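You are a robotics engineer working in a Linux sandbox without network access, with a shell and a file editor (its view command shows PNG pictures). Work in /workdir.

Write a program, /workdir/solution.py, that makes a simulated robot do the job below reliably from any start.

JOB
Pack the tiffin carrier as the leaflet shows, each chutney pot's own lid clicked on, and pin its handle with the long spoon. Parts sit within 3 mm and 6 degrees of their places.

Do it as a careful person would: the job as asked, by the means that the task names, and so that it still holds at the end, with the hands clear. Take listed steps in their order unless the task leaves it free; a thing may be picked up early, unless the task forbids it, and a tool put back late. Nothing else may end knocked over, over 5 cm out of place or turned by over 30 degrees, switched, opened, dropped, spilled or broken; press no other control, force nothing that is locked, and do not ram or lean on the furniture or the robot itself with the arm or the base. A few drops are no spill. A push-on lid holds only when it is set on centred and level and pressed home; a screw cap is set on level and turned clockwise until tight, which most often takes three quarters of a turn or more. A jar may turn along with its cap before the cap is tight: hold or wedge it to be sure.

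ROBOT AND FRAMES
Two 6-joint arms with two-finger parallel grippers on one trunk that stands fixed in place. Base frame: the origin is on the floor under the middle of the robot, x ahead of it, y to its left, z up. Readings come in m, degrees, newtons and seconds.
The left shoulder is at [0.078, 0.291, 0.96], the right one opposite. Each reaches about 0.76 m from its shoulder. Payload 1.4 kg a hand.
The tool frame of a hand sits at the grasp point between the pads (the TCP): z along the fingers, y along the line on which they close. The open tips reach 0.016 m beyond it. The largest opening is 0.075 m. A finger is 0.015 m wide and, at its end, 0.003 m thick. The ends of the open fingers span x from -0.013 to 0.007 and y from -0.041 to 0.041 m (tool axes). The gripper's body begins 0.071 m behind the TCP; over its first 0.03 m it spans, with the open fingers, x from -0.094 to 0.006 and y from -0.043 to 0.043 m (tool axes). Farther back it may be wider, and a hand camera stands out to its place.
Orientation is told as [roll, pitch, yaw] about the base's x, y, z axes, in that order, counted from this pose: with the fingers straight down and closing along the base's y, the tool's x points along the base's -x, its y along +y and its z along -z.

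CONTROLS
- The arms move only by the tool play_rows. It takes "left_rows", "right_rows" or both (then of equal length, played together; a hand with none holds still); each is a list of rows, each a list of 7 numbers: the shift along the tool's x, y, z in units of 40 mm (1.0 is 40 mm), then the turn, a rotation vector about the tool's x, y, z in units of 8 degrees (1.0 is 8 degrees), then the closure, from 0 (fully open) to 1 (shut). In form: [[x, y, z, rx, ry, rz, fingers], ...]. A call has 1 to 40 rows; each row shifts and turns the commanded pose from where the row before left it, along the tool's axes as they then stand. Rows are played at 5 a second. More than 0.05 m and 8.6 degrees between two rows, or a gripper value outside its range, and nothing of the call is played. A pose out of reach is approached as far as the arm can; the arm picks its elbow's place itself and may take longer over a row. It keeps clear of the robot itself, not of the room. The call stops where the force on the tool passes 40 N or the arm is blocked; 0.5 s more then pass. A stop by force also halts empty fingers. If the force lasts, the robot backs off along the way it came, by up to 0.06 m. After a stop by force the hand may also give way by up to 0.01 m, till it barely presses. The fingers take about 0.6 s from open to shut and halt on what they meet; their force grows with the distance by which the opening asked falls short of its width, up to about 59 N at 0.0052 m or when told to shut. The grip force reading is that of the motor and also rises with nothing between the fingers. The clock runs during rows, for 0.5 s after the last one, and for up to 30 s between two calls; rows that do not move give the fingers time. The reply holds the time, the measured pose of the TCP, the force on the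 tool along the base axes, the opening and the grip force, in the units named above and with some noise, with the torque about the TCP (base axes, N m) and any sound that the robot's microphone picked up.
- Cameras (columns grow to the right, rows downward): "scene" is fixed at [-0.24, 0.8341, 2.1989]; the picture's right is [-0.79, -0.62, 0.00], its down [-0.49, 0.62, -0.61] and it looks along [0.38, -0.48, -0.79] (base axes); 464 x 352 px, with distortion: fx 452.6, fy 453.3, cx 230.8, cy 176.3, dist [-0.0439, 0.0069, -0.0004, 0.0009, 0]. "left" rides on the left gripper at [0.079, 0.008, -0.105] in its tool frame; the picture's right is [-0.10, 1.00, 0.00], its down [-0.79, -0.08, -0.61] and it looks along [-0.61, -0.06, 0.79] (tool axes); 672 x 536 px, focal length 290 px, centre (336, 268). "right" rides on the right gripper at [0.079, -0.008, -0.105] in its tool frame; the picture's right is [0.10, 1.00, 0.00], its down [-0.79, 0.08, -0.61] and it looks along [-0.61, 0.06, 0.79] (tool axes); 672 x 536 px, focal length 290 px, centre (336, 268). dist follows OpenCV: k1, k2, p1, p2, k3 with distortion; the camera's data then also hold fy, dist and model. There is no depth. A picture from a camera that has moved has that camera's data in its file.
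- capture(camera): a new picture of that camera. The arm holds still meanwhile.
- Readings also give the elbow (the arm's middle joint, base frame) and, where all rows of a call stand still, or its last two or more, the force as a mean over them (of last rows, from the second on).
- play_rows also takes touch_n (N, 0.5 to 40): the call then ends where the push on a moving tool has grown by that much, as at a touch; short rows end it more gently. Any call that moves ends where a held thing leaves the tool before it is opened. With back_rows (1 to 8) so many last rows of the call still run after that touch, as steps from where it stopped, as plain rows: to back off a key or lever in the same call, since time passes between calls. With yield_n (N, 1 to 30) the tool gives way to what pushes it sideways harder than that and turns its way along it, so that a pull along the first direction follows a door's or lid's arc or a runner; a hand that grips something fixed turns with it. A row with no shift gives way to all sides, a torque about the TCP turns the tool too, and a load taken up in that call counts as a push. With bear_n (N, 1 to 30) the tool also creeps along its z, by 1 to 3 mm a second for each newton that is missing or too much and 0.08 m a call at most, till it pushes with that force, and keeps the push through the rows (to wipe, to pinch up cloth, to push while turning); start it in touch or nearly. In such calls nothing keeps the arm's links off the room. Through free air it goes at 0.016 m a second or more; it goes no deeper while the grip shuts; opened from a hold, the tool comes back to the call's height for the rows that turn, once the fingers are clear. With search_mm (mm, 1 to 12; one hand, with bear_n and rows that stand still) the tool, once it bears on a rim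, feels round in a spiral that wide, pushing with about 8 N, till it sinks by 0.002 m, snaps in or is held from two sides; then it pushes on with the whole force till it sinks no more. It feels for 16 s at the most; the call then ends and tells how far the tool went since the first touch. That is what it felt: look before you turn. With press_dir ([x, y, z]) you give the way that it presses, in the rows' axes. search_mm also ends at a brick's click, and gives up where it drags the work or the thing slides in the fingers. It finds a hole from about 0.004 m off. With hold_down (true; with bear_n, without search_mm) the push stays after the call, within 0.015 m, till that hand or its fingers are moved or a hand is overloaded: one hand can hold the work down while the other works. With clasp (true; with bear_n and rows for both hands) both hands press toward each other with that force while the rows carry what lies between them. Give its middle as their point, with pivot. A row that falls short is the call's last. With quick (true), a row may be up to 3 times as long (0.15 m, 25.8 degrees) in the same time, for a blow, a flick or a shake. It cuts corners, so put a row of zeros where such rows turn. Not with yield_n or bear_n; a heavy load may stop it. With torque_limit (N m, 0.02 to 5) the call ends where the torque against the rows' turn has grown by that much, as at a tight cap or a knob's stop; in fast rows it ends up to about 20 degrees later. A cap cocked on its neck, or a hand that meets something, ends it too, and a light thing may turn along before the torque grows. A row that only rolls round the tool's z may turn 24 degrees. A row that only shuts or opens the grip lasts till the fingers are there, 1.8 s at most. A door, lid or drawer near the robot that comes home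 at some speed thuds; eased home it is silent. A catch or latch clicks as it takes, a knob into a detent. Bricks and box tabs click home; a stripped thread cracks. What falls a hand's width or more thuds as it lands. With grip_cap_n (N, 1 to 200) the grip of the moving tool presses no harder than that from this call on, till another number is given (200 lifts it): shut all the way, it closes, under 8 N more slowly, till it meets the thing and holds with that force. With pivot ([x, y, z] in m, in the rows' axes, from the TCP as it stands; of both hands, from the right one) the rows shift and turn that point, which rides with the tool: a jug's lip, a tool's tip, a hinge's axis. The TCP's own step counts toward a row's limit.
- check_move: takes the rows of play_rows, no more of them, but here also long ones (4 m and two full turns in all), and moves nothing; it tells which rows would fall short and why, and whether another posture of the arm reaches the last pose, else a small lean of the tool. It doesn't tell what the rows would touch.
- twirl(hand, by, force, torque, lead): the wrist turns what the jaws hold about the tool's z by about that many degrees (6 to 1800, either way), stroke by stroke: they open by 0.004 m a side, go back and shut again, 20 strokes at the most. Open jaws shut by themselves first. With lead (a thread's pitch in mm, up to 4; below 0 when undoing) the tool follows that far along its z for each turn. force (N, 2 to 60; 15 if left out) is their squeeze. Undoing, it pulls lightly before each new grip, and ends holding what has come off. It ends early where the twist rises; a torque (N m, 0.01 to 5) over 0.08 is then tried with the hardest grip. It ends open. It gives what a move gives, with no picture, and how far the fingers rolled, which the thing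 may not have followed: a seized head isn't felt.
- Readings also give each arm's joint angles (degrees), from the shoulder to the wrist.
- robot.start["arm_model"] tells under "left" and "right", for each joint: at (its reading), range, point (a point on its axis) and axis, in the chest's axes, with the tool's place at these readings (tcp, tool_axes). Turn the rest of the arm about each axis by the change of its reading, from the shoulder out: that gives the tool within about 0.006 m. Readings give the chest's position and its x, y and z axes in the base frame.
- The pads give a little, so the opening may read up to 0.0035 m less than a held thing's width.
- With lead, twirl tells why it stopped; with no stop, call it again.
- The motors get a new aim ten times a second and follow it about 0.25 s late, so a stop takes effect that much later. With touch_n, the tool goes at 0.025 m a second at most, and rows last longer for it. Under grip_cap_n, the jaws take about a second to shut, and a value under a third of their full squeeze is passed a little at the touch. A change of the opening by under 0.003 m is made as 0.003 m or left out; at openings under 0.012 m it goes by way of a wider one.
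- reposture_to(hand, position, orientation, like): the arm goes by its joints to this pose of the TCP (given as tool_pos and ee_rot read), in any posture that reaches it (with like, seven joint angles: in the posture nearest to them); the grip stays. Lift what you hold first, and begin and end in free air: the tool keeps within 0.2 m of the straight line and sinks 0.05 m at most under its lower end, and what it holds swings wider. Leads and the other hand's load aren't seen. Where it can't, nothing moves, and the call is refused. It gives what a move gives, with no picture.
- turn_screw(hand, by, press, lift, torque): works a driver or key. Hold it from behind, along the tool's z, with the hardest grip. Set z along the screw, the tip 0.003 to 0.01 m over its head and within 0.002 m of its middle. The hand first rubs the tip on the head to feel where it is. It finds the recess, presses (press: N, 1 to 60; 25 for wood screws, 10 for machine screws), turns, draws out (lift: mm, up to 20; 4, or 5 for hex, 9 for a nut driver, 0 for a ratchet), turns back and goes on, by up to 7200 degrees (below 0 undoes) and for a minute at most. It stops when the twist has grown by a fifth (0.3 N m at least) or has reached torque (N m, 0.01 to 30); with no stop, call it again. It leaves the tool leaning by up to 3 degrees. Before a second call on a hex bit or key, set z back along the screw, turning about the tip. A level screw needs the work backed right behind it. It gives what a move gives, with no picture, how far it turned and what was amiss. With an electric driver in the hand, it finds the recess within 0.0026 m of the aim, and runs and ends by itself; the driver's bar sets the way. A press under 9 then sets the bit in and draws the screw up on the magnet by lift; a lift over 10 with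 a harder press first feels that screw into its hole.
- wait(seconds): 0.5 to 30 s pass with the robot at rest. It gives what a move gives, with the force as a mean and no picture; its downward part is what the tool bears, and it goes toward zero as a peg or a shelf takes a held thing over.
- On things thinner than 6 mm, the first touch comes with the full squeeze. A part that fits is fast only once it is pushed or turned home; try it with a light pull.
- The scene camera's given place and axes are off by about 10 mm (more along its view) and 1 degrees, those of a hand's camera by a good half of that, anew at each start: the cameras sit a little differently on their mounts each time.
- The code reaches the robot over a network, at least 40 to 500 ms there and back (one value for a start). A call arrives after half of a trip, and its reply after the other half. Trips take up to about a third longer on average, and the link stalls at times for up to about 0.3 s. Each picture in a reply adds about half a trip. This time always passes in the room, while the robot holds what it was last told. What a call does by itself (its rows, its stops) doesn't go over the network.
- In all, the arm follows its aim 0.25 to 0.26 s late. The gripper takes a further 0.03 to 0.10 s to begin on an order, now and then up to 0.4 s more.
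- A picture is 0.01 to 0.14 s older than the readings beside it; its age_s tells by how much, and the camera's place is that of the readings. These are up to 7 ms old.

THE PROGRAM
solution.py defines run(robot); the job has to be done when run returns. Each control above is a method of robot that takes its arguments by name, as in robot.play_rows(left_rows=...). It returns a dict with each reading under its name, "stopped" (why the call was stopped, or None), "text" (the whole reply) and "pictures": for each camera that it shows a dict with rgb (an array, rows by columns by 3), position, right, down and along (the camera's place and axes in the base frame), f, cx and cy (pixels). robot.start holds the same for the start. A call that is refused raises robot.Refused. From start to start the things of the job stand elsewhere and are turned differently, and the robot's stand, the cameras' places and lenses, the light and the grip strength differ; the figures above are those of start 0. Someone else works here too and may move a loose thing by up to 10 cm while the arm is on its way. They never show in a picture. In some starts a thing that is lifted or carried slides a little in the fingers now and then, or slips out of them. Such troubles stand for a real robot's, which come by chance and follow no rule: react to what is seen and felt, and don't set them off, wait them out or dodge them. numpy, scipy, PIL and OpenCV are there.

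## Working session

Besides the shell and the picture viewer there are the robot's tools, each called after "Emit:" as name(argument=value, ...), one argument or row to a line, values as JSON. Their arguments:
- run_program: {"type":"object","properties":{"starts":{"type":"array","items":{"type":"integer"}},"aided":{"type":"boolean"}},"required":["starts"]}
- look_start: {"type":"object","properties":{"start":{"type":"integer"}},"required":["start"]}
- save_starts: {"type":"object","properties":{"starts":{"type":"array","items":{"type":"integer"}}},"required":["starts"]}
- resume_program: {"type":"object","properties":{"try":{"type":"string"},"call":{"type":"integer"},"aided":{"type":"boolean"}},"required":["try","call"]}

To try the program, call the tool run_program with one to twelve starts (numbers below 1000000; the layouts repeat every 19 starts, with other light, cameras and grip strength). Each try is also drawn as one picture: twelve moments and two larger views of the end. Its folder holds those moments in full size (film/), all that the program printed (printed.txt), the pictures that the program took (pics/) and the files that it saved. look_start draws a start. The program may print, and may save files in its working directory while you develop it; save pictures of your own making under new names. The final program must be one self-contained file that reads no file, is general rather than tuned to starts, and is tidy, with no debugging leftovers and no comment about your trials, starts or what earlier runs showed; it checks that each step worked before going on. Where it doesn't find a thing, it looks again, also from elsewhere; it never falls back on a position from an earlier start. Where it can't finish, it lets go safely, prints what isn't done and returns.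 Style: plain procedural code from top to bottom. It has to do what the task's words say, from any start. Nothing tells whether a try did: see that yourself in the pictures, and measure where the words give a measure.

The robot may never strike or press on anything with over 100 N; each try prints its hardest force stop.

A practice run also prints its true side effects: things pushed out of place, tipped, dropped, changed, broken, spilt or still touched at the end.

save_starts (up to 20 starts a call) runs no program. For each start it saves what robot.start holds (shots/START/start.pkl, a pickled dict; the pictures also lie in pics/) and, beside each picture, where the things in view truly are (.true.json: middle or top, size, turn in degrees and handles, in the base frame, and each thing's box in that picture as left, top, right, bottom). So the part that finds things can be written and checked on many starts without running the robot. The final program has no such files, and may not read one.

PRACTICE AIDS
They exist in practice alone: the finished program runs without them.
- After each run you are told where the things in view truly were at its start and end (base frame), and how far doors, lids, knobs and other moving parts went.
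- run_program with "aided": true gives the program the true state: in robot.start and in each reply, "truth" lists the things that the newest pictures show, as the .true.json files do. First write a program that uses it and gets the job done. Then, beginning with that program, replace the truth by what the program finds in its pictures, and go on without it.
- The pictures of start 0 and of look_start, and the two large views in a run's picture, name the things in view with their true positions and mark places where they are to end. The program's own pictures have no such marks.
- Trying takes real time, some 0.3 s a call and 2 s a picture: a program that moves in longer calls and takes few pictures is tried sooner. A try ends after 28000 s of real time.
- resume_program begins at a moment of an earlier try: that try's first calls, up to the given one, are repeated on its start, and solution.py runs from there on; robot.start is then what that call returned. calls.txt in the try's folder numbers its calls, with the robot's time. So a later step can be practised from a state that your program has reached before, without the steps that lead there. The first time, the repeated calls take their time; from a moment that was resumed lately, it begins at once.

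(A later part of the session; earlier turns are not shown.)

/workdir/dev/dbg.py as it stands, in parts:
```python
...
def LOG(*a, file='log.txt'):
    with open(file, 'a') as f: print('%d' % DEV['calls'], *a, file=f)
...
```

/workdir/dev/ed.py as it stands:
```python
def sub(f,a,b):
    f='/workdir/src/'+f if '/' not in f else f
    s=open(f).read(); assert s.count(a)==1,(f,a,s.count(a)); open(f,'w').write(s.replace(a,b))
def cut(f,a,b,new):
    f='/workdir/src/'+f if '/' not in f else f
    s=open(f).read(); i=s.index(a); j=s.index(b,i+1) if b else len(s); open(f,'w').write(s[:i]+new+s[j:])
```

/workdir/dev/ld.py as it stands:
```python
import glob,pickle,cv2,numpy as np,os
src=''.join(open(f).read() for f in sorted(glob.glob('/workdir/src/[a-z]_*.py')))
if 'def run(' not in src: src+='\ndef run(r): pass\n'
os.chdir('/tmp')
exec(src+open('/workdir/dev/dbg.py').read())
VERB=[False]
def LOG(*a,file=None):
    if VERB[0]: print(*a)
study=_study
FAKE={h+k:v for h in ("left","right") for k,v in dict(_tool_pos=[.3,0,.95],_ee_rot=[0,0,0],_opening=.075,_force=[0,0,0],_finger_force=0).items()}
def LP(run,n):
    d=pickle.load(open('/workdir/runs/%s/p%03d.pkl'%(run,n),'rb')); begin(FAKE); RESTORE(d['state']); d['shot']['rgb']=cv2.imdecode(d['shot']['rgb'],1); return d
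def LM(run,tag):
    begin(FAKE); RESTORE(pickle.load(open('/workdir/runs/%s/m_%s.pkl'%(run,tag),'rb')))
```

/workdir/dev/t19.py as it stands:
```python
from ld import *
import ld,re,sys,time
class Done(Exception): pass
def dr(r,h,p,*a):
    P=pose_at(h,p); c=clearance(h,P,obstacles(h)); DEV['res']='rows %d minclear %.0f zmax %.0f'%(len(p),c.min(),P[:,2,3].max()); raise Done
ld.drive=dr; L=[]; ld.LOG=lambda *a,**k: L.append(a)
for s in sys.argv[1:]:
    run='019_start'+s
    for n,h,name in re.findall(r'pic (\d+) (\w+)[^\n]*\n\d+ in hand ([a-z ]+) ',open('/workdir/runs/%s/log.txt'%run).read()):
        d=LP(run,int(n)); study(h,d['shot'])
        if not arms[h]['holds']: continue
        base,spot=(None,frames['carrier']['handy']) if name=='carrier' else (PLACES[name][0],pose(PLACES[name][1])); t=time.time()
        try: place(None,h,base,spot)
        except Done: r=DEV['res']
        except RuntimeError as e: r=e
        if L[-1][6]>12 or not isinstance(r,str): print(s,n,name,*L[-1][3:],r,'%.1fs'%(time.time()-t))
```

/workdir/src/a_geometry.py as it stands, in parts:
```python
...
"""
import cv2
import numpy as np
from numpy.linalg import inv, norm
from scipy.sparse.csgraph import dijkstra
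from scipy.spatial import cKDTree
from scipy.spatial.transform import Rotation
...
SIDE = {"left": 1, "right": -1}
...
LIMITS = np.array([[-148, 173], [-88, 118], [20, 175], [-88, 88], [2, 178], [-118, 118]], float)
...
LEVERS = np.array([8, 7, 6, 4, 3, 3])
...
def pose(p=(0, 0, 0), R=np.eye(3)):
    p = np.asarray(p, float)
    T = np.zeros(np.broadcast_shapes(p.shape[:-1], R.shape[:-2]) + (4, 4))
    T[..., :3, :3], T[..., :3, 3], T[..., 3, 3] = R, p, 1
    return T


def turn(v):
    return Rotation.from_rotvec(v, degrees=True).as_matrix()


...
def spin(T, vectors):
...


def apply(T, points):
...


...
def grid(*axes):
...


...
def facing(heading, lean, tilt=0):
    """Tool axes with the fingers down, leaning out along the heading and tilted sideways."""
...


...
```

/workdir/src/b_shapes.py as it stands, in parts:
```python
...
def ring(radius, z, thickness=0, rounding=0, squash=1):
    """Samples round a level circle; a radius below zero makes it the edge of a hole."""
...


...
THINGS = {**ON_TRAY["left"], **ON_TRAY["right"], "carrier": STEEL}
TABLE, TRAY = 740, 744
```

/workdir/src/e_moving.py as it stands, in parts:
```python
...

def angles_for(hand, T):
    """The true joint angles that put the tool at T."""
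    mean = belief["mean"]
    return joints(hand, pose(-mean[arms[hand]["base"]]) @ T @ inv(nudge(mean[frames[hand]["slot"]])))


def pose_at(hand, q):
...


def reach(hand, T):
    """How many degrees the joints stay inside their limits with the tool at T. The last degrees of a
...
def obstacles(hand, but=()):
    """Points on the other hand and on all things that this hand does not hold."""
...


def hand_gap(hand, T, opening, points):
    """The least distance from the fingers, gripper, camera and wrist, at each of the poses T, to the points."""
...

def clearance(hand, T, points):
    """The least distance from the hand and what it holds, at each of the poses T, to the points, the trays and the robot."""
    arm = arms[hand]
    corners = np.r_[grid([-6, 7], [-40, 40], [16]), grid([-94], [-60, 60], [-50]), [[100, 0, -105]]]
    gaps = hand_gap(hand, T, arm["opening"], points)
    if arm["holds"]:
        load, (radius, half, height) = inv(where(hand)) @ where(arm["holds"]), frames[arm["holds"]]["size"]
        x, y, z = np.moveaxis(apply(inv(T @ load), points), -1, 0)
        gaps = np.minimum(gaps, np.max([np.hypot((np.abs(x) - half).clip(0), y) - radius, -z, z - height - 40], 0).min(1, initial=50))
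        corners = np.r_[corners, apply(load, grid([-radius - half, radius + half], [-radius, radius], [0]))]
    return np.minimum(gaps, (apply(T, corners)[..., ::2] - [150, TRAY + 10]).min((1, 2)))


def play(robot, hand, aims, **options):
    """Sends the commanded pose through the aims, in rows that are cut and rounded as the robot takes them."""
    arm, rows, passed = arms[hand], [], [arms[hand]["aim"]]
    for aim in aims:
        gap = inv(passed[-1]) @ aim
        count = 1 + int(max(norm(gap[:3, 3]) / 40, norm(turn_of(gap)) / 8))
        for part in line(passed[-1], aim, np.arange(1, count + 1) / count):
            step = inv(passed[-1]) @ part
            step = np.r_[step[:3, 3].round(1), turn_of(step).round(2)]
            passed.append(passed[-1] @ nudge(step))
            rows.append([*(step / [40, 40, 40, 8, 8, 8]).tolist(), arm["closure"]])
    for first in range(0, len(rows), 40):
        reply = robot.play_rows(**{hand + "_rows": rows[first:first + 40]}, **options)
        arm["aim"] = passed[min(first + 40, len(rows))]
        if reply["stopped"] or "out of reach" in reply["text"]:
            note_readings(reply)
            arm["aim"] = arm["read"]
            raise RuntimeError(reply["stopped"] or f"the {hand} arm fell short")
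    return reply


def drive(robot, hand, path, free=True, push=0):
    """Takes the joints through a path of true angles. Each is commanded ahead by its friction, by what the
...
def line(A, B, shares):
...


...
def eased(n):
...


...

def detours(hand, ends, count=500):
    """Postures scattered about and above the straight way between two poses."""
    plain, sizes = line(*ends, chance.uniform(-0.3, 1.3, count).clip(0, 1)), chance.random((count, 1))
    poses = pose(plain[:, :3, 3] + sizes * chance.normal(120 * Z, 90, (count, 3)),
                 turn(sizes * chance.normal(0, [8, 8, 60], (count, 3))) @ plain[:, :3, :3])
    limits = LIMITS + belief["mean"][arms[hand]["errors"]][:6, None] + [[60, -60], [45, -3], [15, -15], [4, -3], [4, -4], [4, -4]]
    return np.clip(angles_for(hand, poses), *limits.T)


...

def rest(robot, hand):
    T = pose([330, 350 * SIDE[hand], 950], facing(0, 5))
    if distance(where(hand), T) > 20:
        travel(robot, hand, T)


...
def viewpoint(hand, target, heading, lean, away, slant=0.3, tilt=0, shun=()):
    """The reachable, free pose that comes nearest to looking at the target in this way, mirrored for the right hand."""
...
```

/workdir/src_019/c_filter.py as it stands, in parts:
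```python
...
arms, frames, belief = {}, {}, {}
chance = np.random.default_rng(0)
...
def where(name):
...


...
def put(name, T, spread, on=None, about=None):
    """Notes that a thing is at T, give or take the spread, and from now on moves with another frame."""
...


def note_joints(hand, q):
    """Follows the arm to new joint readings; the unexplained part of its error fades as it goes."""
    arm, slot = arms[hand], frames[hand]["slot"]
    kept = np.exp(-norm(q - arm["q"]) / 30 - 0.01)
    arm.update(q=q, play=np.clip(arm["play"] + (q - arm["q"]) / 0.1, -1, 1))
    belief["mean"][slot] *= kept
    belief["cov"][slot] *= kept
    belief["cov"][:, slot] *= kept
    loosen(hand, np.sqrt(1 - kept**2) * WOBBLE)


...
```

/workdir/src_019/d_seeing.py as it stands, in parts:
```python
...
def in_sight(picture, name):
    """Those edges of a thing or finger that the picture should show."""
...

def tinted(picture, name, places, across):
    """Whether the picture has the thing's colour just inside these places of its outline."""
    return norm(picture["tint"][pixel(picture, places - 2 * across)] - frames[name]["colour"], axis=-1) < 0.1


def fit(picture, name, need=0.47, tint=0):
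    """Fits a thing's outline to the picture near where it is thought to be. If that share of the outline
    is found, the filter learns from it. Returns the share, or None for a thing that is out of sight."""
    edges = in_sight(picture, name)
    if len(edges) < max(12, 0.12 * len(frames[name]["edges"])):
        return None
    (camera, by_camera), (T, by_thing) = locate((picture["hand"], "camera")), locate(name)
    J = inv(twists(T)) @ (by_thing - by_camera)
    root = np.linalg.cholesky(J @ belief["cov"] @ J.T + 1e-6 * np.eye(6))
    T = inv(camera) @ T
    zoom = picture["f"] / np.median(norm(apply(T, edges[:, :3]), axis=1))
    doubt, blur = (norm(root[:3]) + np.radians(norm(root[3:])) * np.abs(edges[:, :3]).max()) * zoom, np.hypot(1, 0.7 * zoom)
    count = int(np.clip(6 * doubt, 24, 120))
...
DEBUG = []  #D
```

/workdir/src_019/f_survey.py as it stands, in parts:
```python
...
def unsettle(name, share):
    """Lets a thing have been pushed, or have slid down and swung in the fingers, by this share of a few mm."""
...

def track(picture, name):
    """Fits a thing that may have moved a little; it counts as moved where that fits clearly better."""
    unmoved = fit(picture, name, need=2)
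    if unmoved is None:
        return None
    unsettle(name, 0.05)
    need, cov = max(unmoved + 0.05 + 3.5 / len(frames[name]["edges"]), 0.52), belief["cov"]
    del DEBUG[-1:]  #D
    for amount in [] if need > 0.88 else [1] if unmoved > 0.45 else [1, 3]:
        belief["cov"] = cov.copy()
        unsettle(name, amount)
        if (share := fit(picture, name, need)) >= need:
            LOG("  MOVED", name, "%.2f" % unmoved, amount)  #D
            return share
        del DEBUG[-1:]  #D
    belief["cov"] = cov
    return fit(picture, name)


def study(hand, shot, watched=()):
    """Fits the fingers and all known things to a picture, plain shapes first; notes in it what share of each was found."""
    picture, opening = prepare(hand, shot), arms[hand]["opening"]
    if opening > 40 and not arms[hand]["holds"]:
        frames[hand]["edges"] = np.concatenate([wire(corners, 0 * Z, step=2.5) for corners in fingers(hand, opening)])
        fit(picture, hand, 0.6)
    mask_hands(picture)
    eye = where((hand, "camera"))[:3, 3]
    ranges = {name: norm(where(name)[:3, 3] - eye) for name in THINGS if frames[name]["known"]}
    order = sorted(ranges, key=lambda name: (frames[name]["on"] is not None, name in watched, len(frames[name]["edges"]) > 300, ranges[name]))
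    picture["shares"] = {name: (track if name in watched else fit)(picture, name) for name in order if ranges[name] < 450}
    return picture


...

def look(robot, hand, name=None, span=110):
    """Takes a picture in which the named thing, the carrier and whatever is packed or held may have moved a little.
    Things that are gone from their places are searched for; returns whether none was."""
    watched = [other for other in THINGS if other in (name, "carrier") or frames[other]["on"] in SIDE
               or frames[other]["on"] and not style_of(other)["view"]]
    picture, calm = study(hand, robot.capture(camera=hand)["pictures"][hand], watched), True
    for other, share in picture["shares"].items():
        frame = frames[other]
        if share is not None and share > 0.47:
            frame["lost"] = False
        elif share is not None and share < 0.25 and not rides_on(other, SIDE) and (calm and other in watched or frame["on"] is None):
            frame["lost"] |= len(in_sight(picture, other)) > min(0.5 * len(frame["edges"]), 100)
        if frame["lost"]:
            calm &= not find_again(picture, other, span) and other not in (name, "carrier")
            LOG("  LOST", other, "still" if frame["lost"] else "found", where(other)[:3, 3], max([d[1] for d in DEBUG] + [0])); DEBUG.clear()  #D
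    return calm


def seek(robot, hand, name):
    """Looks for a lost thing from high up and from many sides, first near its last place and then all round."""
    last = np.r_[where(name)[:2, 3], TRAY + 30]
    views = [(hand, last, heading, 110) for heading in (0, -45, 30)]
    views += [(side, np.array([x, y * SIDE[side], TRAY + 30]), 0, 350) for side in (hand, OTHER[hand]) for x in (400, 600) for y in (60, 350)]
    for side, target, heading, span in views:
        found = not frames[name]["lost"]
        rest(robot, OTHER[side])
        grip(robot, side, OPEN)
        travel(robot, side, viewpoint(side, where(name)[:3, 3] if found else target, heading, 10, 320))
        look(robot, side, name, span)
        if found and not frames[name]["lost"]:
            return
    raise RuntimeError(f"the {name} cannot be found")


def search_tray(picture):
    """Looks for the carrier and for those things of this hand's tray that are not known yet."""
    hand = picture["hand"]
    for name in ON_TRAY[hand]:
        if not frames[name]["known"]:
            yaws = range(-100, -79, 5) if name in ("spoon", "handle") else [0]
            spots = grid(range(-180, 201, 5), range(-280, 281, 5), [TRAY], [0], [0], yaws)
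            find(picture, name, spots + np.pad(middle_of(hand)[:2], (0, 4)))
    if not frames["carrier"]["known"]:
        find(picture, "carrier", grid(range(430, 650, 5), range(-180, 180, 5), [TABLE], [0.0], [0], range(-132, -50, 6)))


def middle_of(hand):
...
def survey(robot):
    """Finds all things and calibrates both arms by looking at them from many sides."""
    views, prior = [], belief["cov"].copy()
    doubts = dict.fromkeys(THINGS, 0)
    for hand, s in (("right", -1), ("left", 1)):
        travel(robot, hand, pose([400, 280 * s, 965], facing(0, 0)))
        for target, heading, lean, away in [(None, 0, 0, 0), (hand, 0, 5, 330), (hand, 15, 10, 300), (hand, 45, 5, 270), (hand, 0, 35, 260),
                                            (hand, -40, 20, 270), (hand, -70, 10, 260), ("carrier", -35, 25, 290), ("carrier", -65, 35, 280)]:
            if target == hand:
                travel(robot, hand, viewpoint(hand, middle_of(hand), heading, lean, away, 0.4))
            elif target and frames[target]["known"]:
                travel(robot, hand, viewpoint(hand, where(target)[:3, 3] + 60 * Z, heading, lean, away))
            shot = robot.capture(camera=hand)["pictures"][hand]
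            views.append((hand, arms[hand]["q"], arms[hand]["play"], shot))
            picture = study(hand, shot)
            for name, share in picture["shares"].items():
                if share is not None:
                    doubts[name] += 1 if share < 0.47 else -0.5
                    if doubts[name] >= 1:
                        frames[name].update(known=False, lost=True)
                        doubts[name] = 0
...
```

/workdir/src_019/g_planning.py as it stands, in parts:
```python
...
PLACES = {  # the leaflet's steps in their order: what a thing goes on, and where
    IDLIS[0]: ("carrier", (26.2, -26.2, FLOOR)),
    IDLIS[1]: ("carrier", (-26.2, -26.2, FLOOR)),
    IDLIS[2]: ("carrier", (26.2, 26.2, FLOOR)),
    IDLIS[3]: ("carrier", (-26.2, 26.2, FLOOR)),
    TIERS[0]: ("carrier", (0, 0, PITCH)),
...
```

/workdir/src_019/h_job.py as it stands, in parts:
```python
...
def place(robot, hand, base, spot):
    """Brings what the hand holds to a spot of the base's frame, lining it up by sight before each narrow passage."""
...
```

View /workdir/v/a.png

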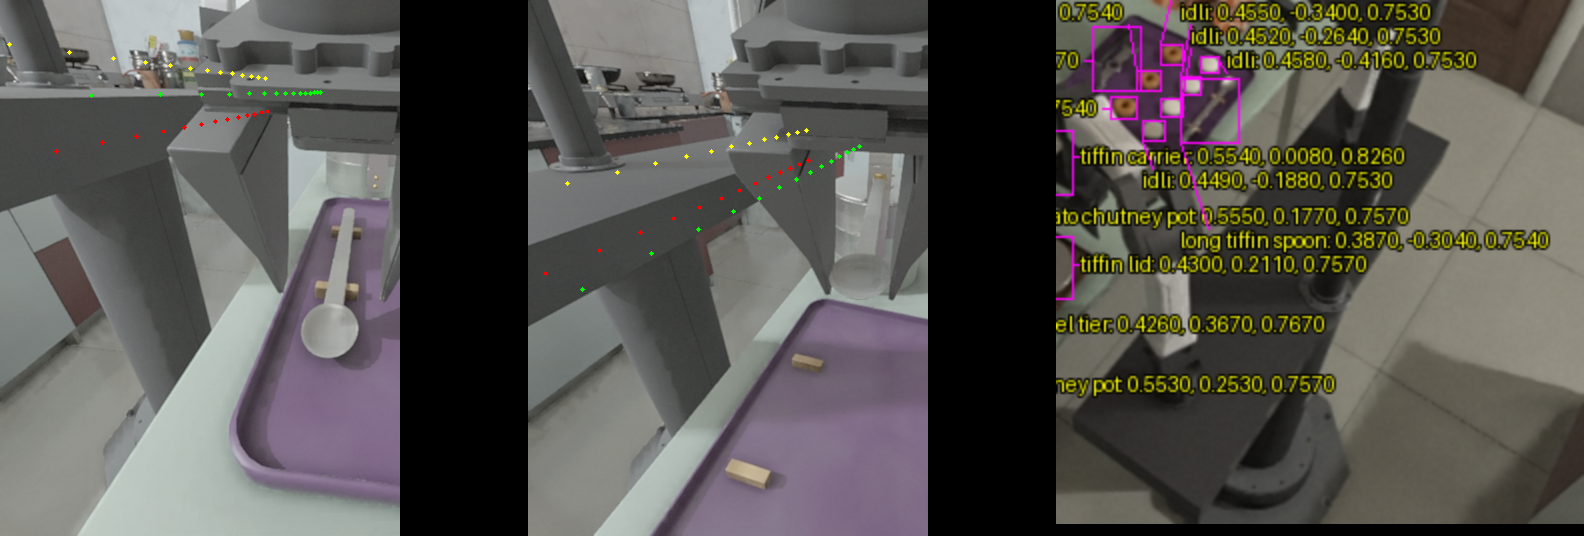

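```bash
cd /workdir/dev; cat > /tmp/e2.py <<'E'
import sys; sys.path.insert(0,'/workdir/dev')
from ed import *
cut('e_moving.py','def clearance(','def play(','''def clearance(hand, T, points):
    """The least distance from the hand and what it holds, at each of the poses T, to the points, the trays and the trunk."""
    arm = arms[hand]
    corners = np.r_[grid([-6, 7], [-40, 40], [16]), grid([-94], [-60, 60], [-50]), [[100, 0, -105]]]
    gaps = hand_gap(hand, T, arm["opening"], points)
    if arm["holds"]:
        load, (radius, half, height) = inv(where(hand)) @ where(arm["holds"]), frames[arm["holds"]]["size"]
        near = cKDTree((T @ load)[:, :3, 3]).query(points)[0] < radius + half + height + 50
        x, y, z = np.moveaxis(apply(inv(T @ load), points[near]), -1, 0).astype(np.float32)
        gaps = np.minimum(gaps, np.max([np.hypot((np.abs(x) - half).clip(0), y) - radius, -z, z - height - 40], 0).min(1, initial=50))
        corners = np.r_[corners, apply(load, np.r_[ring(radius, 0)[::6, :3] + half * X, [-(radius + half) * X]])]
    x, _, z = np.moveaxis(apply(T, corners), -1, 0)
    return np.minimum(gaps, np.min([z - TRAY - 10, x - 110, np.maximum(x - 152, z - 875)], (0, 2)))


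''')
cut('e_moving.py','def detours(','def rest(','''def detours(hand, ends, count=700):
    """Postures scattered about and above the straight way between two poses, most densely near these."""
    plain, sizes = line(*ends, chance.uniform(-0.3, 1.3, count).clip(0, 1)), chance.random((count, 1))
    poses = pose(plain[:, :3, 3] + sizes * chance.normal(120 * Z, 90, (count, 3)),
                 turn(sizes**2 * chance.normal(0, [8, 8, 70], (count, 3))) @ plain[:, :3, :3])
    limits = LIMITS + belief["mean"][arms[hand]["errors"]][:6, None] + [[60, -60], [45, -3], [15, -15], [4, -3], [4, -4], [4, -4]]
    return np.clip(angles_for(hand, poses), *limits.T)


def travel(robot, hand, T):
    """Takes the tool to T through a chain of postures that keeps it clear of everything and its load level."""
    ends, points, held, wanted = np.array([where(hand), T]), obstacles(hand), arms[hand]["holds"], 22
    postures, lacks = angles_for(hand, ends), {}
    at_ends = clearance(hand, ends, points) - 3

    def lack(path):
        poses = pose_at(hand, path)
        needed = np.min(at_ends + norm(poses[:, None, :3, 3] - ends[:, :3, 3], axis=-1) / 10, 1, initial=wanted)
        tipping = np.degrees(norm(poses[:, None, 2, :3] - ends[:, 2, :3], axis=-1).min(1)) if held else 0
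        return np.maximum(needed - clearance(hand, poses, points), tipping - 12).clip(0)

    def lack_between(a, b):
        if (a, b) not in lacks:
            lacks[a, b] = lack(np.linspace(postures[a], postures[b], int(norm((postures[a] - postures[b]) * LEVERS) / 7) + 2)).max()
        return lacks[a, b]

    route = [0, 1]
    if lack_between(0, 1) > 1:
        others = detours(hand, ends)
        postures = np.r_[postures, others[lack(others) == 0]]
        costs = norm((postures[:, None] - postures) * LEVERS, axis=-1)**1.7 + 1
        for _ in range(150):
            onward, route = dijkstra(costs, indices=1, return_predecessors=True)[1], [0]
            while route[-1] != 1:
                route.append(onward[route[-1]])
            fresh = set(zip(route, route[1:])) - set(lacks) | set(zip(route[:1], route[1:2])) & {(0, 1)}
            for a, b in fresh:
                costs[b, a] += 3000 * lack_between(a, b)**2
            if not fresh:
                break
    worst = max(map(lack_between, route, route[1:]))
    if worst > 7 or reach(hand, T) < -0.2:
        LOG("travel", hand, T[:3, 3], "legs", len(route) - 1, "checked", len(lacks), "nodes", len(postures), "FAILED lack %.1f" % worst, "ends", at_ends + 3)  #D
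        raise RuntimeError(f"the {hand} hand has no free way")
    path = []
    while len(route) > 1:
        skip = next(k for k in reversed(range(len(route))) if lack_between(route[0], route[k]) <= max(1, worst))
        step = postures[route[skip]] - postures[route[0]]
        path.append(postures[route[0]] + np.outer(eased(int(norm(step * LEVERS) / (14 if held else 20)) + 3), step))
        route = route[skip:]
    LOG("travel", hand, T[:3, 3], "legs", len(path), "checked", len(lacks), "nodes", len(postures), "lack %.1f" % worst, "ends", at_ends + 3)  #D
    drive(robot, hand, np.concatenate(path))


''')
E
python3 /tmp/e2.py; sed -i 's/L\[-1\]\[6\]>12/L[-1][6]>90/' t19.py; python3 t19.py 1 18 4 & python3 t19.py 3 9 14 > /tmp/o2; wait; cat /tmp/o2
```

```text
1 44 first idli legs 4 checked 91 nodes 405 lack 0.0 ends [22.82 14.01] rows 53 minclear 14 zmax 940 0.9s
1 52 second idli legs 4 checked 147 nodes 386 lack 0.0 ends [24.82 14.23] rows 57 minclear 13 zmax 957 1.3s
1 69 fourth idli legs 22 checked 259 nodes 506 FAILED lack 31.0 ends [25.89 15.59] the right hand has no free way 2.6s
1 77 first tier legs 4 checked 193 nodes 323 lack 0.0 ends [28.45 13.63] rows 67 minclear 14 zmax 1022 2.1s
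1 94 green pot legs 16 checked 227 nodes 431 FAILED lack 13.7 ends [23.03 15.8 ] the left hand has no free way 2.3s
1 112 green cap legs 3 checked 126 nodes 440 lack 0.0 ends [20.06 19.87] rows 51 minclear 20 zmax 978 1.2s
1 122 second tier legs 3 checked 121 nodes 468 lack 0.0 ends [35.48 -2.54] rows 58 minclear -3 zmax 965 1.4s
1 129 second tier legs 15 checked 228 nodes 392 FAILED lack 62.1 ends [36.03 13.63] the left hand has no free way 2.4s
1 148 second vada legs 3 checked 116 nodes 492 lack 0.0 ends [21.4  15.75] rows 67 minclear 16 zmax 948 1.5s
1 164 lid legs 5 checked 122 nodes 287 lack 0.0 ends [23.97 13.63] rows 55 minclear 14 zmax 998 1.4s
18 68 first idli legs 3 checked 153 nodes 427 lack 0.0 ends [25.28 15.  ] rows 62 minclear 15 zmax 940 1.3s
18 100 first tier legs 24 checked 220 nodes 391 FAILED lack 60.4 ends [27.5  9.2] the left hand has no free way 2.7s
18 104 first tier legs 21 checked 217 nodes 392 FAILED lack 61.4 ends [26.61  8.99] the left hand has no free way 2.5s
18 129 red cap legs 3 checked 152 nodes 393 lack 0.0 ends [16.   18.33] rows 48 minclear 17 zmax 919 1.4s
18 146 green cap legs 3 checked 92 nodes 418 lack 0.0 ends [13.7  21.25] rows 59 minclear 14 zmax 959 1.0s
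18 156 second tier legs 30 checked 246 nodes 440 FAILED lack 47.9 ends [34.47 -1.77] the left hand has no free way 2.8s
18 165 first vada legs 3 checked 162 nodes 379 lack 0.0 ends [22.4  17.43] rows 42 minclear 17 zmax 963 1.5s
18 173 second vada legs 4 checked 113 nodes 473 lack 0.0 ends [23.44 15.61] rows 63 minclear 16 zmax 964 1.3s
4 44 first idli legs 11 checked 240 nodes 343 FAILED lack 35.7 ends [23.67 14.76] the right hand has no free way 2.0s
4 48 first idli legs 14 checked 230 nodes 357 FAILED lack 21.7 ends [24.15 14.87] the right hand has no free way 2.0s
4 92 third idli legs 4 checked 236 nodes 439 lack 0.0 ends [18.41 15.14] rows 59 minclear 15 zmax 970 2.1s
4 107 fourth idli legs 3 checked 121 nodes 472 lack 0.0 ends [23.4  15.21] rows 50 minclear 15 zmax 954 1.2s
4 115 first tier legs 17 checked 212 nodes 334 FAILED lack 61.5 ends [26.05 13.63] the left hand has no free way 2.1s
4 132 green pot legs 21 checked 238 nodes 440 FAILED lack 25.6 ends [25.25 15.68] the left hand has no free way 2.1s
4 140 red cap legs 5 checked 159 nodes 341 lack 0.0 ends [12.49 17.89] rows 45 minclear 14 zmax 905 1.3s
4 166 second tier legs 23 checked 220 nodes 388 FAILED lack 64.9 ends [35.39 13.62] the left hand has no free way 2.6s
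4 175 first vada legs 3 checked 126 nodes 459 lack 0.0 ends [21.48 15.76] rows 52 minclear 16 zmax 1014 1.3s
3 44 first idli legs 3 checked 188 nodes 235 FAILED lack 39.1 ends [24.2  14.19] the right hand has no free way 1.7s
3 67 third idli legs 4 checked 144 nodes 416 lack 0.5 ends [24.05 14.22] rows 56 minclear 14 zmax 944 1.3s
3 90 first tier legs 19 checked 210 nodes 372 FAILED lack 61.8 ends [28.27 13.63] the left hand has no free way 2.4s
3 157 second tier legs 3 checked 158 nodes 440 lack 0.0 ends [33.46 -0.3 ] rows 60 minclear -0 zmax 970 1.7s
3 166 first vada legs 4 checked 150 nodes 432 lack 0.0 ends [23.36 16.42] rows 46 minclear 16 zmax 960 1.7s
9 52 second idli legs 3 checked 98 nodes 415 lack 0.0 ends [25.94 15.78] rows 62 minclear 16 zmax 1001 0.9s
9 76 first tier legs 12 checked 251 nodes 384 FAILED lack 61.3 ends [27.27  9.23] the left hand has no free way 2.7s
9 80 first tier legs 21 checked 218 nodes 378 FAILED lack 26.4 ends [26.98  9.54] the left hand has no free way 2.7s
9 105 red cap legs 3 checked 96 nodes 450 lack 0.0 ends [22.02 18.67] rows 41 minclear 18 zmax 890 0.9s
14 44 first idli legs 3 checked 146 nodes 465 lack 0.0 ends [23.4  15.38] rows 55 minclear 15 zmax 987 1.3s
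14 83 first tier legs 13 checked 217 nodes 304 FAILED lack 62.5 ends [24.79 13.63] the left hand has no free way 2.2s
14 87 first tier legs 14 checked 209 nodes 292 FAILED lack 63.8 ends [25.88 13.63] the left hand has no free way 2.1s
14 105 green pot legs 3 checked 104 nodes 347 lack 0.0 ends [23.9 15.8] rows 35 minclear 16 zmax 895 1.1s
14 135 second tier legs 18 checked 219 nodes 369 FAILED lack 64.5 ends [35.34 13.63] the left hand has no free way 2.6s
14 144 first vada legs 4 checked 176 nodes 453 lack 0.1 ends [24.19 16.2 ] rows 42 minclear 16 zmax 976 1.8s
14 152 second vada legs 3 checked 105 nodes 503 lack 0.0 ends [23.86 18.09] rows 50 minclear 18 zmax 921 1.4s
14 168 lid legs 4 checked 294 nodes 267 lack 0.0 ends [25.47 13.63] rows 55 minclear 14 zmax 974 3.0s
```

```bash
cd /workdir/dev; cat > t20.py <<'E'
from ld import *
import ld,re,sys,time
class Done(Exception): pass
np.set_printoptions(precision=0)
def tr(r,h,T):
    C=where('carrier')[:3,3]; pts=obstacles(h); n=arms[h]['holds']; L=inv(where(h))@where(n)
    print(n,'C',C,'load',where(n)[:3,3]-C,'->',(T@L)[:3,3]-C,'q',angles_for(h,where(h)),angles_for(h,T),'z',T[:3,2]*100)
    for P in (where(h),T):
        P=pose(np.outer(range(0,200,20),Z))@P; print('   reach',reach(h,P),'clear',clearance(h,P,pts))
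    raise Done
ld.travel=tr
for s,n,h in [(14,83,'left'),(3,44,'right'),(1,94,'left'),(1,69,'right'),(1,129,'left')]:
    d=LP('019_start%d'%s,n); study(h,d['shot']); name=arms[h]['holds']
    try: place(None,h,PLACES[name][0],pose(PLACES[name][1]))
    except Done: pass
E
python3 t20.py
```

```text
first tier C [357. -34. 740.] load [  8. 328.  52.] -> [-54.  -9.  59.] q [ 12.  15. 125.  31.  87. -20.] [ 60.  32.  98.  42.  84. -29.] z [ -2. -19. -98.]
   reach [50. 49. 44. 39. 35. 30. 25. 21. 16. 12.] clear [25. 25. 43. 50. 50. 50. 50. 50. 50. 50.]
   reach [42. 38. 34. 30. 26. 21. 17. 12.  7.  2.] clear [14. 14. 14. 14. 14. 14. 15. 26. 46. 50.]
first idli C [391.  29. 740.] load [  46. -139.   38.] -> [-20. -28.  86.] q [24. 51. 73. 51. 91.  9.] [ 45.  54.  58.  67. 101.  14.] z [ 15. -11. -98.]
   reach [ 28.  26.  23.  21.  18.  15.  10.   5.  -1. -10.] clear [24. 25. 25. 25. 27. 40. 48. 49. 49. 50.]
   reach [ 14.  12.   9.   5.  -1.  -9. -17. -19. -21. -23.] clear [14. 18. 22. 22. 22. 23. 41. 50. 50. 50.]
green pot C [404.  -0. 740.] load [139. 225.  37.] -> [-29.  -5. 103.] q [ 8. 53. 67. 51. 90.  0.] [43. 36. 81. 57. 98. 51.] z [ 17.   2. -99.]
   reach [22. 20. 17. 15. 12.  8.  5.  2. -4. -6.] clear [23. 43. 50. 50. 50. 50. 50. 50. 50. 50.]
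   reach [ 35.  31.  26.  22.  17.  12.   7.   1.  -8. -18.] clear [16. 36. 45. 48. 50. 50. 50. 50. 50. 50.]
fourth idli C [404.  -0. 740.] load [  48. -397.   40.] -> [21. 27. 86.] q [-14.  25. 119.  11.  91.   2.] [38. 38. 86. 32. 77. -6.] z [ 17.  42. -89.]
   reach [56. 58. 60. 62. 62. 58. 53. 49. 44. 40.] clear [26. 40. 50. 50. 50. 50. 50. 50. 50. 50.]
   reach [43. 40. 37. 33. 29. 25. 20. 15. 10.  5.] clear [16. 19. 22. 23. 23. 24. 40. 50. 50. 50.]
second tier C [427.  13. 739.] load [ -6. 331.  51.] -> [-53. -13. 101.] q [  2.  17. 120.  35.  85. -30.] [ 54.  30.  89.  52.  87. -12.] z [  6. -16. -99.]
   reach [55. 53. 48. 43. 39. 34. 30. 25. 21. 16.] clear [36. 50. 50. 50. 50. 50. 50. 50. 50. 50.]
   reach [40. 36. 31. 27. 22. 18. 13.  7.  1. -8.] clear [14. 14. 14. 14. 15. 27. 47. 50. 50. 50.]
```

```bash
cd /workdir/dev; cat > /tmp/e3.py <<'E'
import sys; sys.path.insert(0,'/workdir/dev')
from ed import *
sub('a_geometry.py','from scipy.sparse.csgraph import dijkstra\n','')
cut('e_moving.py','def detours(','def rest(','''def detours(hand, ends, count=600):
    """Postures scattered about and above the straight way between two poses."""
    plain, sizes = line(*ends, chance.uniform(-0.2, 1.2, count).clip(0, 1)), chance.random((count, 1))
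    poses = pose(plain[:, :3, 3] + sizes**0.5 * chance.normal(100 * Z, 80, (count, 3)),
                 turn(sizes**2 * chance.normal(0, [8, 8, 70], (count, 3))) @ plain[:, :3, :3])
    limits = LIMITS + belief["mean"][arms[hand]["errors"]][:6, None] + [[60, -60], [45, -3], [15, -15], [4, -3], [4, -4], [4, -4]]
    return np.clip(angles_for(hand, poses), *limits.T)


def travel(robot, hand, T):
    """Takes the tool to T, clear of everything and with its load level. Routes grow from both ends till they meet."""
    ends, points, held = np.array([where(hand), T]), obstacles(hand), arms[hand]["holds"]
    (first, last), at_ends = angles_for(hand, ends), clearance(hand, ends, points) - 2

    def span(a, b):
        return norm((a - b) * LEVERS)

    def free_part(a, b, leeway):
        path = np.linspace(a, b, int(span(a, b) / 7) + 2)
        poses = pose_at(hand, path)
        needed = np.min(at_ends + norm(poses[:, None, :3, 3] - ends[:, :3, 3], axis=-1) / 15, 1, initial=22)
        tipping = np.degrees(norm(poses[:, None, 2, :3] - ends[:, 2, :3], axis=-1).min(1)) if held else 0
        return path[:np.argmax(np.r_[np.maximum(needed - clearance(hand, poses, points), tipping - 12) > leeway, True])]

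    trees = [[first]], [[last]]
    for k, target in enumerate([last, *detours(hand, ends)] if reach(hand, T) > -0.2 else []):
        leeway, halves = k / 100, {}
        for side in k % 2, 1 - k % 2:
            route = min(trees[side], key=lambda route: span(route[-1], target))
            path = free_part(route[-1], target, leeway)
            trees[side].extend(route + [q] for q in path[:0:-6])
            target, halves[side] = path[-1], route + [path[-1]]
        if span(halves[0][-1], halves[1][-1]) < 1:
            break
    else:
        LOG("travel", hand, T[:3, 3], "legs", 0, "tried", 999, "FAILED", "ends", at_ends + 2)  #D
        raise RuntimeError(f"the {hand} hand has no free way")
    route, path = halves[0] + halves[1][::-1], []
    while len(route) > 1:
        skip = next(k for k in reversed(range(len(route))) if k == 1 or span(free_part(route[0], route[k], leeway)[-1], route[k]) < 1)
        path.append(route[0] + np.outer(eased(int(span(route[0], route[skip]) / (14 if held else 20)) + 3), route[skip] - route[0]))
        route = route[skip:]
    LOG("travel", hand, T[:3, 3], "legs", len(path), "tried", k, "ends", at_ends + 2)  #D
    drive(robot, hand, np.concatenate(path))


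''')
E
python3 /tmp/e3.py; sed -i 's/L\[-1\]\[6\]>90/L[-1][6]>40/' t19.py; python3 t19.py 1 18 4 15 & python3 t19.py 3 9 14 12 > /tmp/o2; wait; cat /tmp/o2
```

```text
1 44 first idli legs 3 tried 110 ends [22.82 14.01] rows 85 minclear 14 zmax 1025 1.9s
1 52 second idli legs 3 tried 170 ends [24.83 14.23] rows 65 minclear 14 zmax 961 2.9s
1 61 third idli legs 4 tried 82 ends [22.42 15.19] rows 79 minclear 14 zmax 963 1.6s
1 77 first tier legs 4 tried 176 ends [28.45 13.63] rows 77 minclear 14 zmax 1025 3.9s
1 122 second tier legs 3 tried 64 ends [35.48 -2.54] rows 61 minclear -3 zmax 973 1.8s
1 129 second tier legs 3 tried 210 ends [35.95 13.63] rows 108 minclear 14 zmax 1085 4.7s
1 140 first vada legs 3 tried 86 ends [22.66 16.98] rows 64 minclear 17 zmax 1092 1.7s
1 164 lid legs 4 tried 53 ends [23.97 13.63] rows 77 minclear 14 zmax 998 1.7s
18 44 first idli legs 0 tried 999 FAILED ends [24.47 15.2 ] the right hand has no free way 8.9s
18 54 first idli legs 3 tried 116 ends [25.4  14.68] rows 66 minclear 15 zmax 979 2.1s
18 64 first idli legs 4 tried 70 ends [23.82 14.23] rows 80 minclear 13 zmax 909 1.4s
18 68 first idli legs 3 tried 227 ends [25.28 15.  ] rows 81 minclear 15 zmax 891 3.4s
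18 76 second idli legs 5 tried 44 ends [24.53 14.29] rows 73 minclear 14 zmax 950 1.0s
18 84 third idli legs 5 tried 104 ends [24.86 14.02] rows 75 minclear 14 zmax 961 1.9s
18 100 first tier legs 6 tried 280 ends [27.5   9.21] rows 95 minclear 8 zmax 932 6.3s
18 104 first tier legs 4 tried 315 ends [26.3   9.92] rows 85 minclear 9 zmax 941 7.0s
18 156 second tier legs 4 tried 67 ends [34.47 -1.77] rows 58 minclear -2 zmax 893 1.7s
18 165 first vada legs 3 tried 49 ends [22.49 14.29] rows 62 minclear 14 zmax 983 1.1s
18 181 third vada legs 3 tried 88 ends [22.31 18.49] rows 47 minclear 18 zmax 975 1.8s
4 44 first idli legs 4 tried 66 ends [23.67 14.76] rows 60 minclear 15 zmax 959 1.1s
4 48 first idli legs 4 tried 222 ends [24.15 14.87] rows 110 minclear 14 zmax 978 3.4s
4 56 second idli legs 3 tried 79 ends [24.55 14.37] rows 60 minclear 14 zmax 982 1.5s
4 107 fourth idli legs 4 tried 48 ends [23.4  15.22] rows 62 minclear 14 zmax 907 1.0s
4 115 first tier legs 4 tried 92 ends [26.04 13.63] rows 71 minclear 14 zmax 1025 2.0s
4 166 second tier legs 5 tried 311 ends [35.13 13.62] rows 108 minclear 14 zmax 964 7.3s
4 175 first vada legs 2 tried 76 ends [21.45 15.76] rows 78 minclear 16 zmax 967 1.4s
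4 199 lid legs 4 tried 47 ends [26.21 13.63] rows 80 minclear 14 zmax 1035 1.7s
15 60 third idli legs 4 tried 74 ends [25.21 15.17] rows 109 minclear 14 zmax 935 1.6s
15 76 first tier legs 3 tried 326 ends [26.53 13.63] rows 69 minclear 11 zmax 1013 6.4s
15 85 red pot legs 3 tried 50 ends [24.3 15.6] rows 58 minclear 16 zmax 928 1.0s
15 111 green cap legs 2 tried 58 ends [17.78 20.11] rows 51 minclear 18 zmax 1033 1.3s
15 128 second tier legs 4 tried 92 ends [34.49 13.63] rows 70 minclear 14 zmax 1047 2.2s
3 44 first idli legs 5 tried 140 ends [24.2  14.19] rows 88 minclear 12 zmax 1007 2.2s
3 59 second idli legs 2 tried 146 ends [24.75 15.17] rows 81 minclear 15 zmax 1049 2.6s
3 67 third idli legs 5 tried 71 ends [24.05 14.22] rows 86 minclear 14 zmax 970 1.5s
3 90 first tier legs 6 tried 158 ends [28.27 13.63] rows 96 minclear 14 zmax 1046 3.9s
3 99 red pot legs 3 tried 79 ends [25.1  15.62] rows 56 minclear 15 zmax 992 1.6s
3 107 green pot legs 2 tried 41 ends [24.25 15.88] rows 51 minclear 16 zmax 990 0.9s
3 190 lid legs 4 tried 146 ends [24.48 13.63] rows 77 minclear 13 zmax 1015 3.8s
9 60 third idli legs 2 tried 383 ends [24.73 14.67] rows 61 minclear 15 zmax 995 5.8s
9 76 first tier legs 4 tried 390 ends [27.27  9.23] rows 89 minclear 9 zmax 952 8.8s
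9 80 first tier legs 4 tried 234 ends [26.98  9.59] rows 89 minclear 8 zmax 994 5.4s
14 44 first idli legs 3 tried 46 ends [23.4  15.38] rows 74 minclear 15 zmax 995 1.0s
14 59 second idli legs 3 tried 117 ends [24.68 15.21] rows 59 minclear 14 zmax 949 2.1s
14 83 first tier legs 4 tried 141 ends [25.02 13.63] rows 74 minclear 14 zmax 1033 3.0s
14 87 first tier legs 0 tried 999 FAILED ends [25.88 13.63] the left hand has no free way 11.8s
14 105 green pot legs 2 tried 48 ends [23.9 15.8] rows 32 minclear 16 zmax 942 1.1s
14 125 green cap legs 4 tried 50 ends [20.92 21.07] rows 54 minclear 20 zmax 907 1.3s
14 135 second tier legs 3 tried 94 ends [35.34 13.63] rows 59 minclear 13 zmax 985 2.5s
14 168 lid legs 3 tried 52 ends [25.47 13.63] rows 108 minclear 13 zmax 1007 1.7s
12 44 first idli legs 4 tried 234 ends [24.67 14.05] rows 60 minclear 14 zmax 1064 3.2s
12 56 second idli legs 4 tried 80 ends [24.63 14.72] rows 74 minclear 13 zmax 947 1.6s
12 72 third idli legs 3 tried 131 ends [17.75 14.92] rows 69 minclear 15 zmax 1007 2.3s
12 95 first tier legs 3 tried 82 ends [27.31 13.63] rows 87 minclear 14 zmax 961 1.9s
12 140 second tier legs 3 tried 132 ends [33.61 13.63] rows 72 minclear 14 zmax 998 4.1s
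12 157 second vada legs 2 tried 44 ends [26.97 18.04] rows 52 minclear 18 zmax 1040 1.0s
12 177 lid legs 3 tried 176 ends [24.96 13.63] rows 61 minclear 14 zmax 1030 4.7s
```

```bash
cd /workdir/dev; python3 - <<'E'
from ed import *
sub('e_moving.py','''            route = min(trees[side], key=lambda route: span(route[-1], target))
''','''            route = min(trees[side], key=lambda route: span(route[-1], target) * chance.uniform(1, 2))
''')
sub('e_moving.py','for q in path[:0:-6])','for q in path[-3:1:-7])')
sub('e_moving.py','initial=22)','initial=20)')
sub('/workdir/dev/t19.py','''        if L[-1][6]>40 or not isinstance(r,str): print(s,n,name,*L[-1][3:],r,'%.1fs'%(time.time()-t))''','''        K.append(L[-1][6])
        if L[-1][6]>200: print(s,n,name,*L[-1][3:],r,'%.1fs'%(time.time()-t))
print(np.percentile(K,[50,75,90,97,100]))''')
sub('/workdir/dev/t19.py','L=[];','L=[]; K=[];')
E
python3 t19.py 1 18 4 15 & python3 t19.py 3 9 14 12 > /tmp/o2; wait; cat /tmp/o2
```

```text
18 44 first idli legs 4 tried 221 ends [24.47 15.2 ] rows 70 minclear 15 zmax 966 3.3s
15 76 first tier legs 3 tried 341 ends [26.53 13.63] rows 94 minclear 13 zmax 1018 6.9s
[ 20.   71.  114.2 189.6 341. ]
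9 80 first tier legs 7 tried 440 ends [27.18  9.83] rows 142 minclear 10 zmax 986 9.3s
14 83 first tier legs 7 tried 498 ends [24.79 13.63] rows 118 minclear 14 zmax 1050 9.8s
14 87 first tier legs 5 tried 327 ends [25.85 13.63] rows 99 minclear 14 zmax 1003 6.4s
12 95 first tier legs 4 tried 289 ends [27.31 13.63] rows 82 minclear 13 zmax 998 6.3s
12 140 second tier legs 4 tried 261 ends [33.61 13.63] rows 96 minclear 14 zmax 1006 7.0s
[ 24.    57.   161.2  329.26 498.  ]
```

```bash
cd /workdir/dev; python3 - <<'E'
from ed import *
cut('e_moving.py','    plain, sizes = line(*ends','    limits = LIMITS +','''    plain, sizes = line(*ends, chance.uniform(-0.5, 1.5, count).clip(0, 1)), chance.random((count, 1))**2
    poses = pose(plain[:, :3, 3] + np.outer(chance.uniform(0, 220, count), Z) + sizes * chance.normal(0, 110, (count, 3)),
                 turn(sizes**2 * chance.normal(0, [8, 8, 70], (count, 3))) @ plain[:, :3, :3])
''')
sub('e_moving.py','count=600','count=900')
sub('e_moving.py','k / 100, {}','k / 150, {}')
E
python3 t19.py 1 18 4 15 & python3 t19.py 3 9 14 12 > /tmp/o2; wait; cat /tmp/o2
```

```text
[ 11.    50.   101.2  120.64 160.  ]
3 59 second idli legs 5 tried 272 ends [24.75 15.17] rows 58 minclear 14 zmax 987 4.3s
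14 83 first tier legs 4 tried 232 ends [24.79 13.63] rows 82 minclear 14 zmax 1026 4.9s
[ 17.   37.5  66.6 173.2 272. ]
```

```bash
cd /workdir/dev; cat > /tmp/e4.py <<'E'
import sys; sys.path.insert(0,'/workdir/dev')
from ed import *
# compound fit
sub('d_seeing.py','def tinted(','''def with_load(picture, name):
    """The edges in sight of a thing and of whatever sits at a well known place on it, in the thing's frame."""
    parts = [in_sight(picture, name)]
    for other in THINGS:
        slot = frames[other]["slot"]
        if frames[other]["on"] == name and not frames[other]["lost"] and belief["cov"][slot, slot][:3, :3].trace() < 2:
            edges, T = with_load(picture, other), inv(where(name)) @ where(other)
            parts.append(np.c_[apply(T, edges[:, :3]), spin(T, edges[:, 3:12].reshape(-1, 3)).reshape(-1, 9), edges[:, 12:]])
    return np.concatenate(parts)


def tinted(''')
sub('d_seeing.py','def fit(picture, name, need=0.47, tint=0):','def fit(picture, name, need=0.47, tint=0, edges=None):')
sub('d_seeing.py','''    edges = in_sight(picture, name)
    if len(edges) < max''','''    edges = in_sight(picture, name) if edges is None else edges
    if len(edges) < max''')
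sub('c_filter.py','def note_joints(','''def fix(name, axes):
    """Notes that along or about these of its six axes a thing is just as it was put."""
    rows = frames[name]["slot"].start + np.array(axes)
    gain = belief["cov"][:, rows] @ inv(belief["cov"][np.ix_(rows, rows)] + 0.15**2 * np.eye(len(rows)))
    belief["mean"] -= gain @ belief["mean"][rows]
    belief["cov"] -= gain @ belief["cov"][rows]


def note_joints(''')
cut('f_survey.py','def track(','def study(','''def track(picture, name):
    """Fits a thing that may have moved a little; it counts as moved where, with its load, it then fits clearly better."""
    edges = with_load(picture, name)
    unmoved = fit(picture, name, need=2, edges=edges)
    if unmoved is None:
        return None
    unsettle(name, 0.05)
    need, cov = max(unmoved + 0.07 + 3.5 / len(edges), 0.52), belief["cov"]
    del DEBUG[-1:]  #D
    for amount in [] if need > 0.88 else [1] if unmoved > 0.45 else [1, 3, 5]:
        belief["cov"] = cov.copy()
        unsettle(name, amount)
        if (share := fit(picture, name, need, edges=edges)) >= need:
            LOG("  MOVED", name, "%.2f" % unmoved, amount)  #D
            return share
        del DEBUG[-1:]  #D
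    belief["cov"] = cov
    fit(picture, name)
    return unmoved


''')
cut('f_survey.py','def look(','    for other, share in picture','''def look(robot, hand, *names, span=110):
    """Takes a picture in which the named things, the carrier and whatever is held may have moved a little.
    Things that are gone from their places are searched for; returns whether none was."""
    watched = [other for other in THINGS if other in (*names, "carrier") or frames[other]["on"] in SIDE]
    picture, calm = study(hand, robot.capture(camera=hand)["pictures"][hand], watched), True
''')
sub('f_survey.py','and other not in (name, "carrier")','and other not in watched')
sub('f_survey.py','look(robot, side, name, span)','look(robot, side, name, span=span)')
sub('f_survey.py','''            if target == hand:
                travel(robot, hand, viewpoint(hand, middle_of(hand), heading, lean, away, 0.4))
            elif target and frames[target]["known"]:
                travel(robot, hand, viewpoint(hand, where(target)[:3, 3] + 60 * Z, heading, lean, away))
''','''            with mishaps_noted(robot):
                if target == hand:
                    travel(robot, hand, viewpoint(hand, middle_of(hand), heading, lean, away, 0.4))
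                elif target and frames[target]["known"]:
                    travel(robot, hand, viewpoint(hand, where(target)[:3, 3] + 60 * Z, heading, lean, away))
                elif not target:
                    travel(robot, hand, pose([400, 280 * SIDE[hand], 965], facing(0, 0)))
''')
sub('f_survey.py','''    for hand, s in (("right", -1), ("left", 1)):
        travel(robot, hand, pose([400, 280 * s, 965], facing(0, 0)))
''','''    for hand in "right", "left":
''')
sub('f_survey.py','''            search_tray(picture)
        rest(robot, hand)
''','''            search_tray(picture)
        with mishaps_noted(robot):
            rest(robot, hand)
''')
sub('a_geometry.py','import cv2\n','from contextlib import contextmanager\n\nimport cv2\n')
sub('e_moving.py','def angles_for(','''@contextmanager
def mishaps_noted(robot):
    """Lets the program go on after a move that was stopped, refused or given up."""
    try:
        yield
    except (RuntimeError, robot.Refused) as mishap:
        print("Mishap:", mishap)
        LOG("MISHAP", mishap)  #D


def angles_for(''')
E
python3 /tmp/e4.py; python3 build.py; sed -n 1,30p t9.py; grep -l events.pkl *.py
```

```text
1387 lines
from ld import *
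import sys
R={'idli':[],'vada':[],'cap':[],'pot':[]}
for run in ('013_start0','013_start15'):
    for f in sorted(glob.glob('/workdir/runs/%s/p*.pkl'%run)):
        n=int(f[-7:-4])
        if n<27: continue
        d=LP(run,n); h=d['hand']; pic=study(h,d['shot'])
        for name,s in pic['shares'].items():
            k=frames[name]['kind']
            if k in R and s and s>0.5 and frames[name]['on'] is None:
                e=in_sight(pic,name); T=inv(where((h,'camera')))@where(name)
                if norm(T[:3,3])>260: continue
                p,side,u,ac=outline(pic,e,T); st=offsets(pic,u,ac); L=norm(ac,axis=1); miss=dot(st,ac)/L*apply(T,p)[:,2]*L/pic['f']
                ok=norm(st,axis=1)<6
                R[k]+=list(zip(np.degrees(np.arcsin(side[ok,2])),miss[ok]))
for k,v in R.items():
    v=np.array(v); print(k,*['%d:%.2f(%d)'%(a+5,np.median(v[(v[:,0]>a)&(v[:,0]<=a+10),1]),((v[:,0]>a)&(v[:,0]<=a+10)).sum()) for a in range(-90,90,10) if ((v[:,0]>a)&(v[:,0]<=a+10)).sum()>3])
dbg.py
t15.py
```

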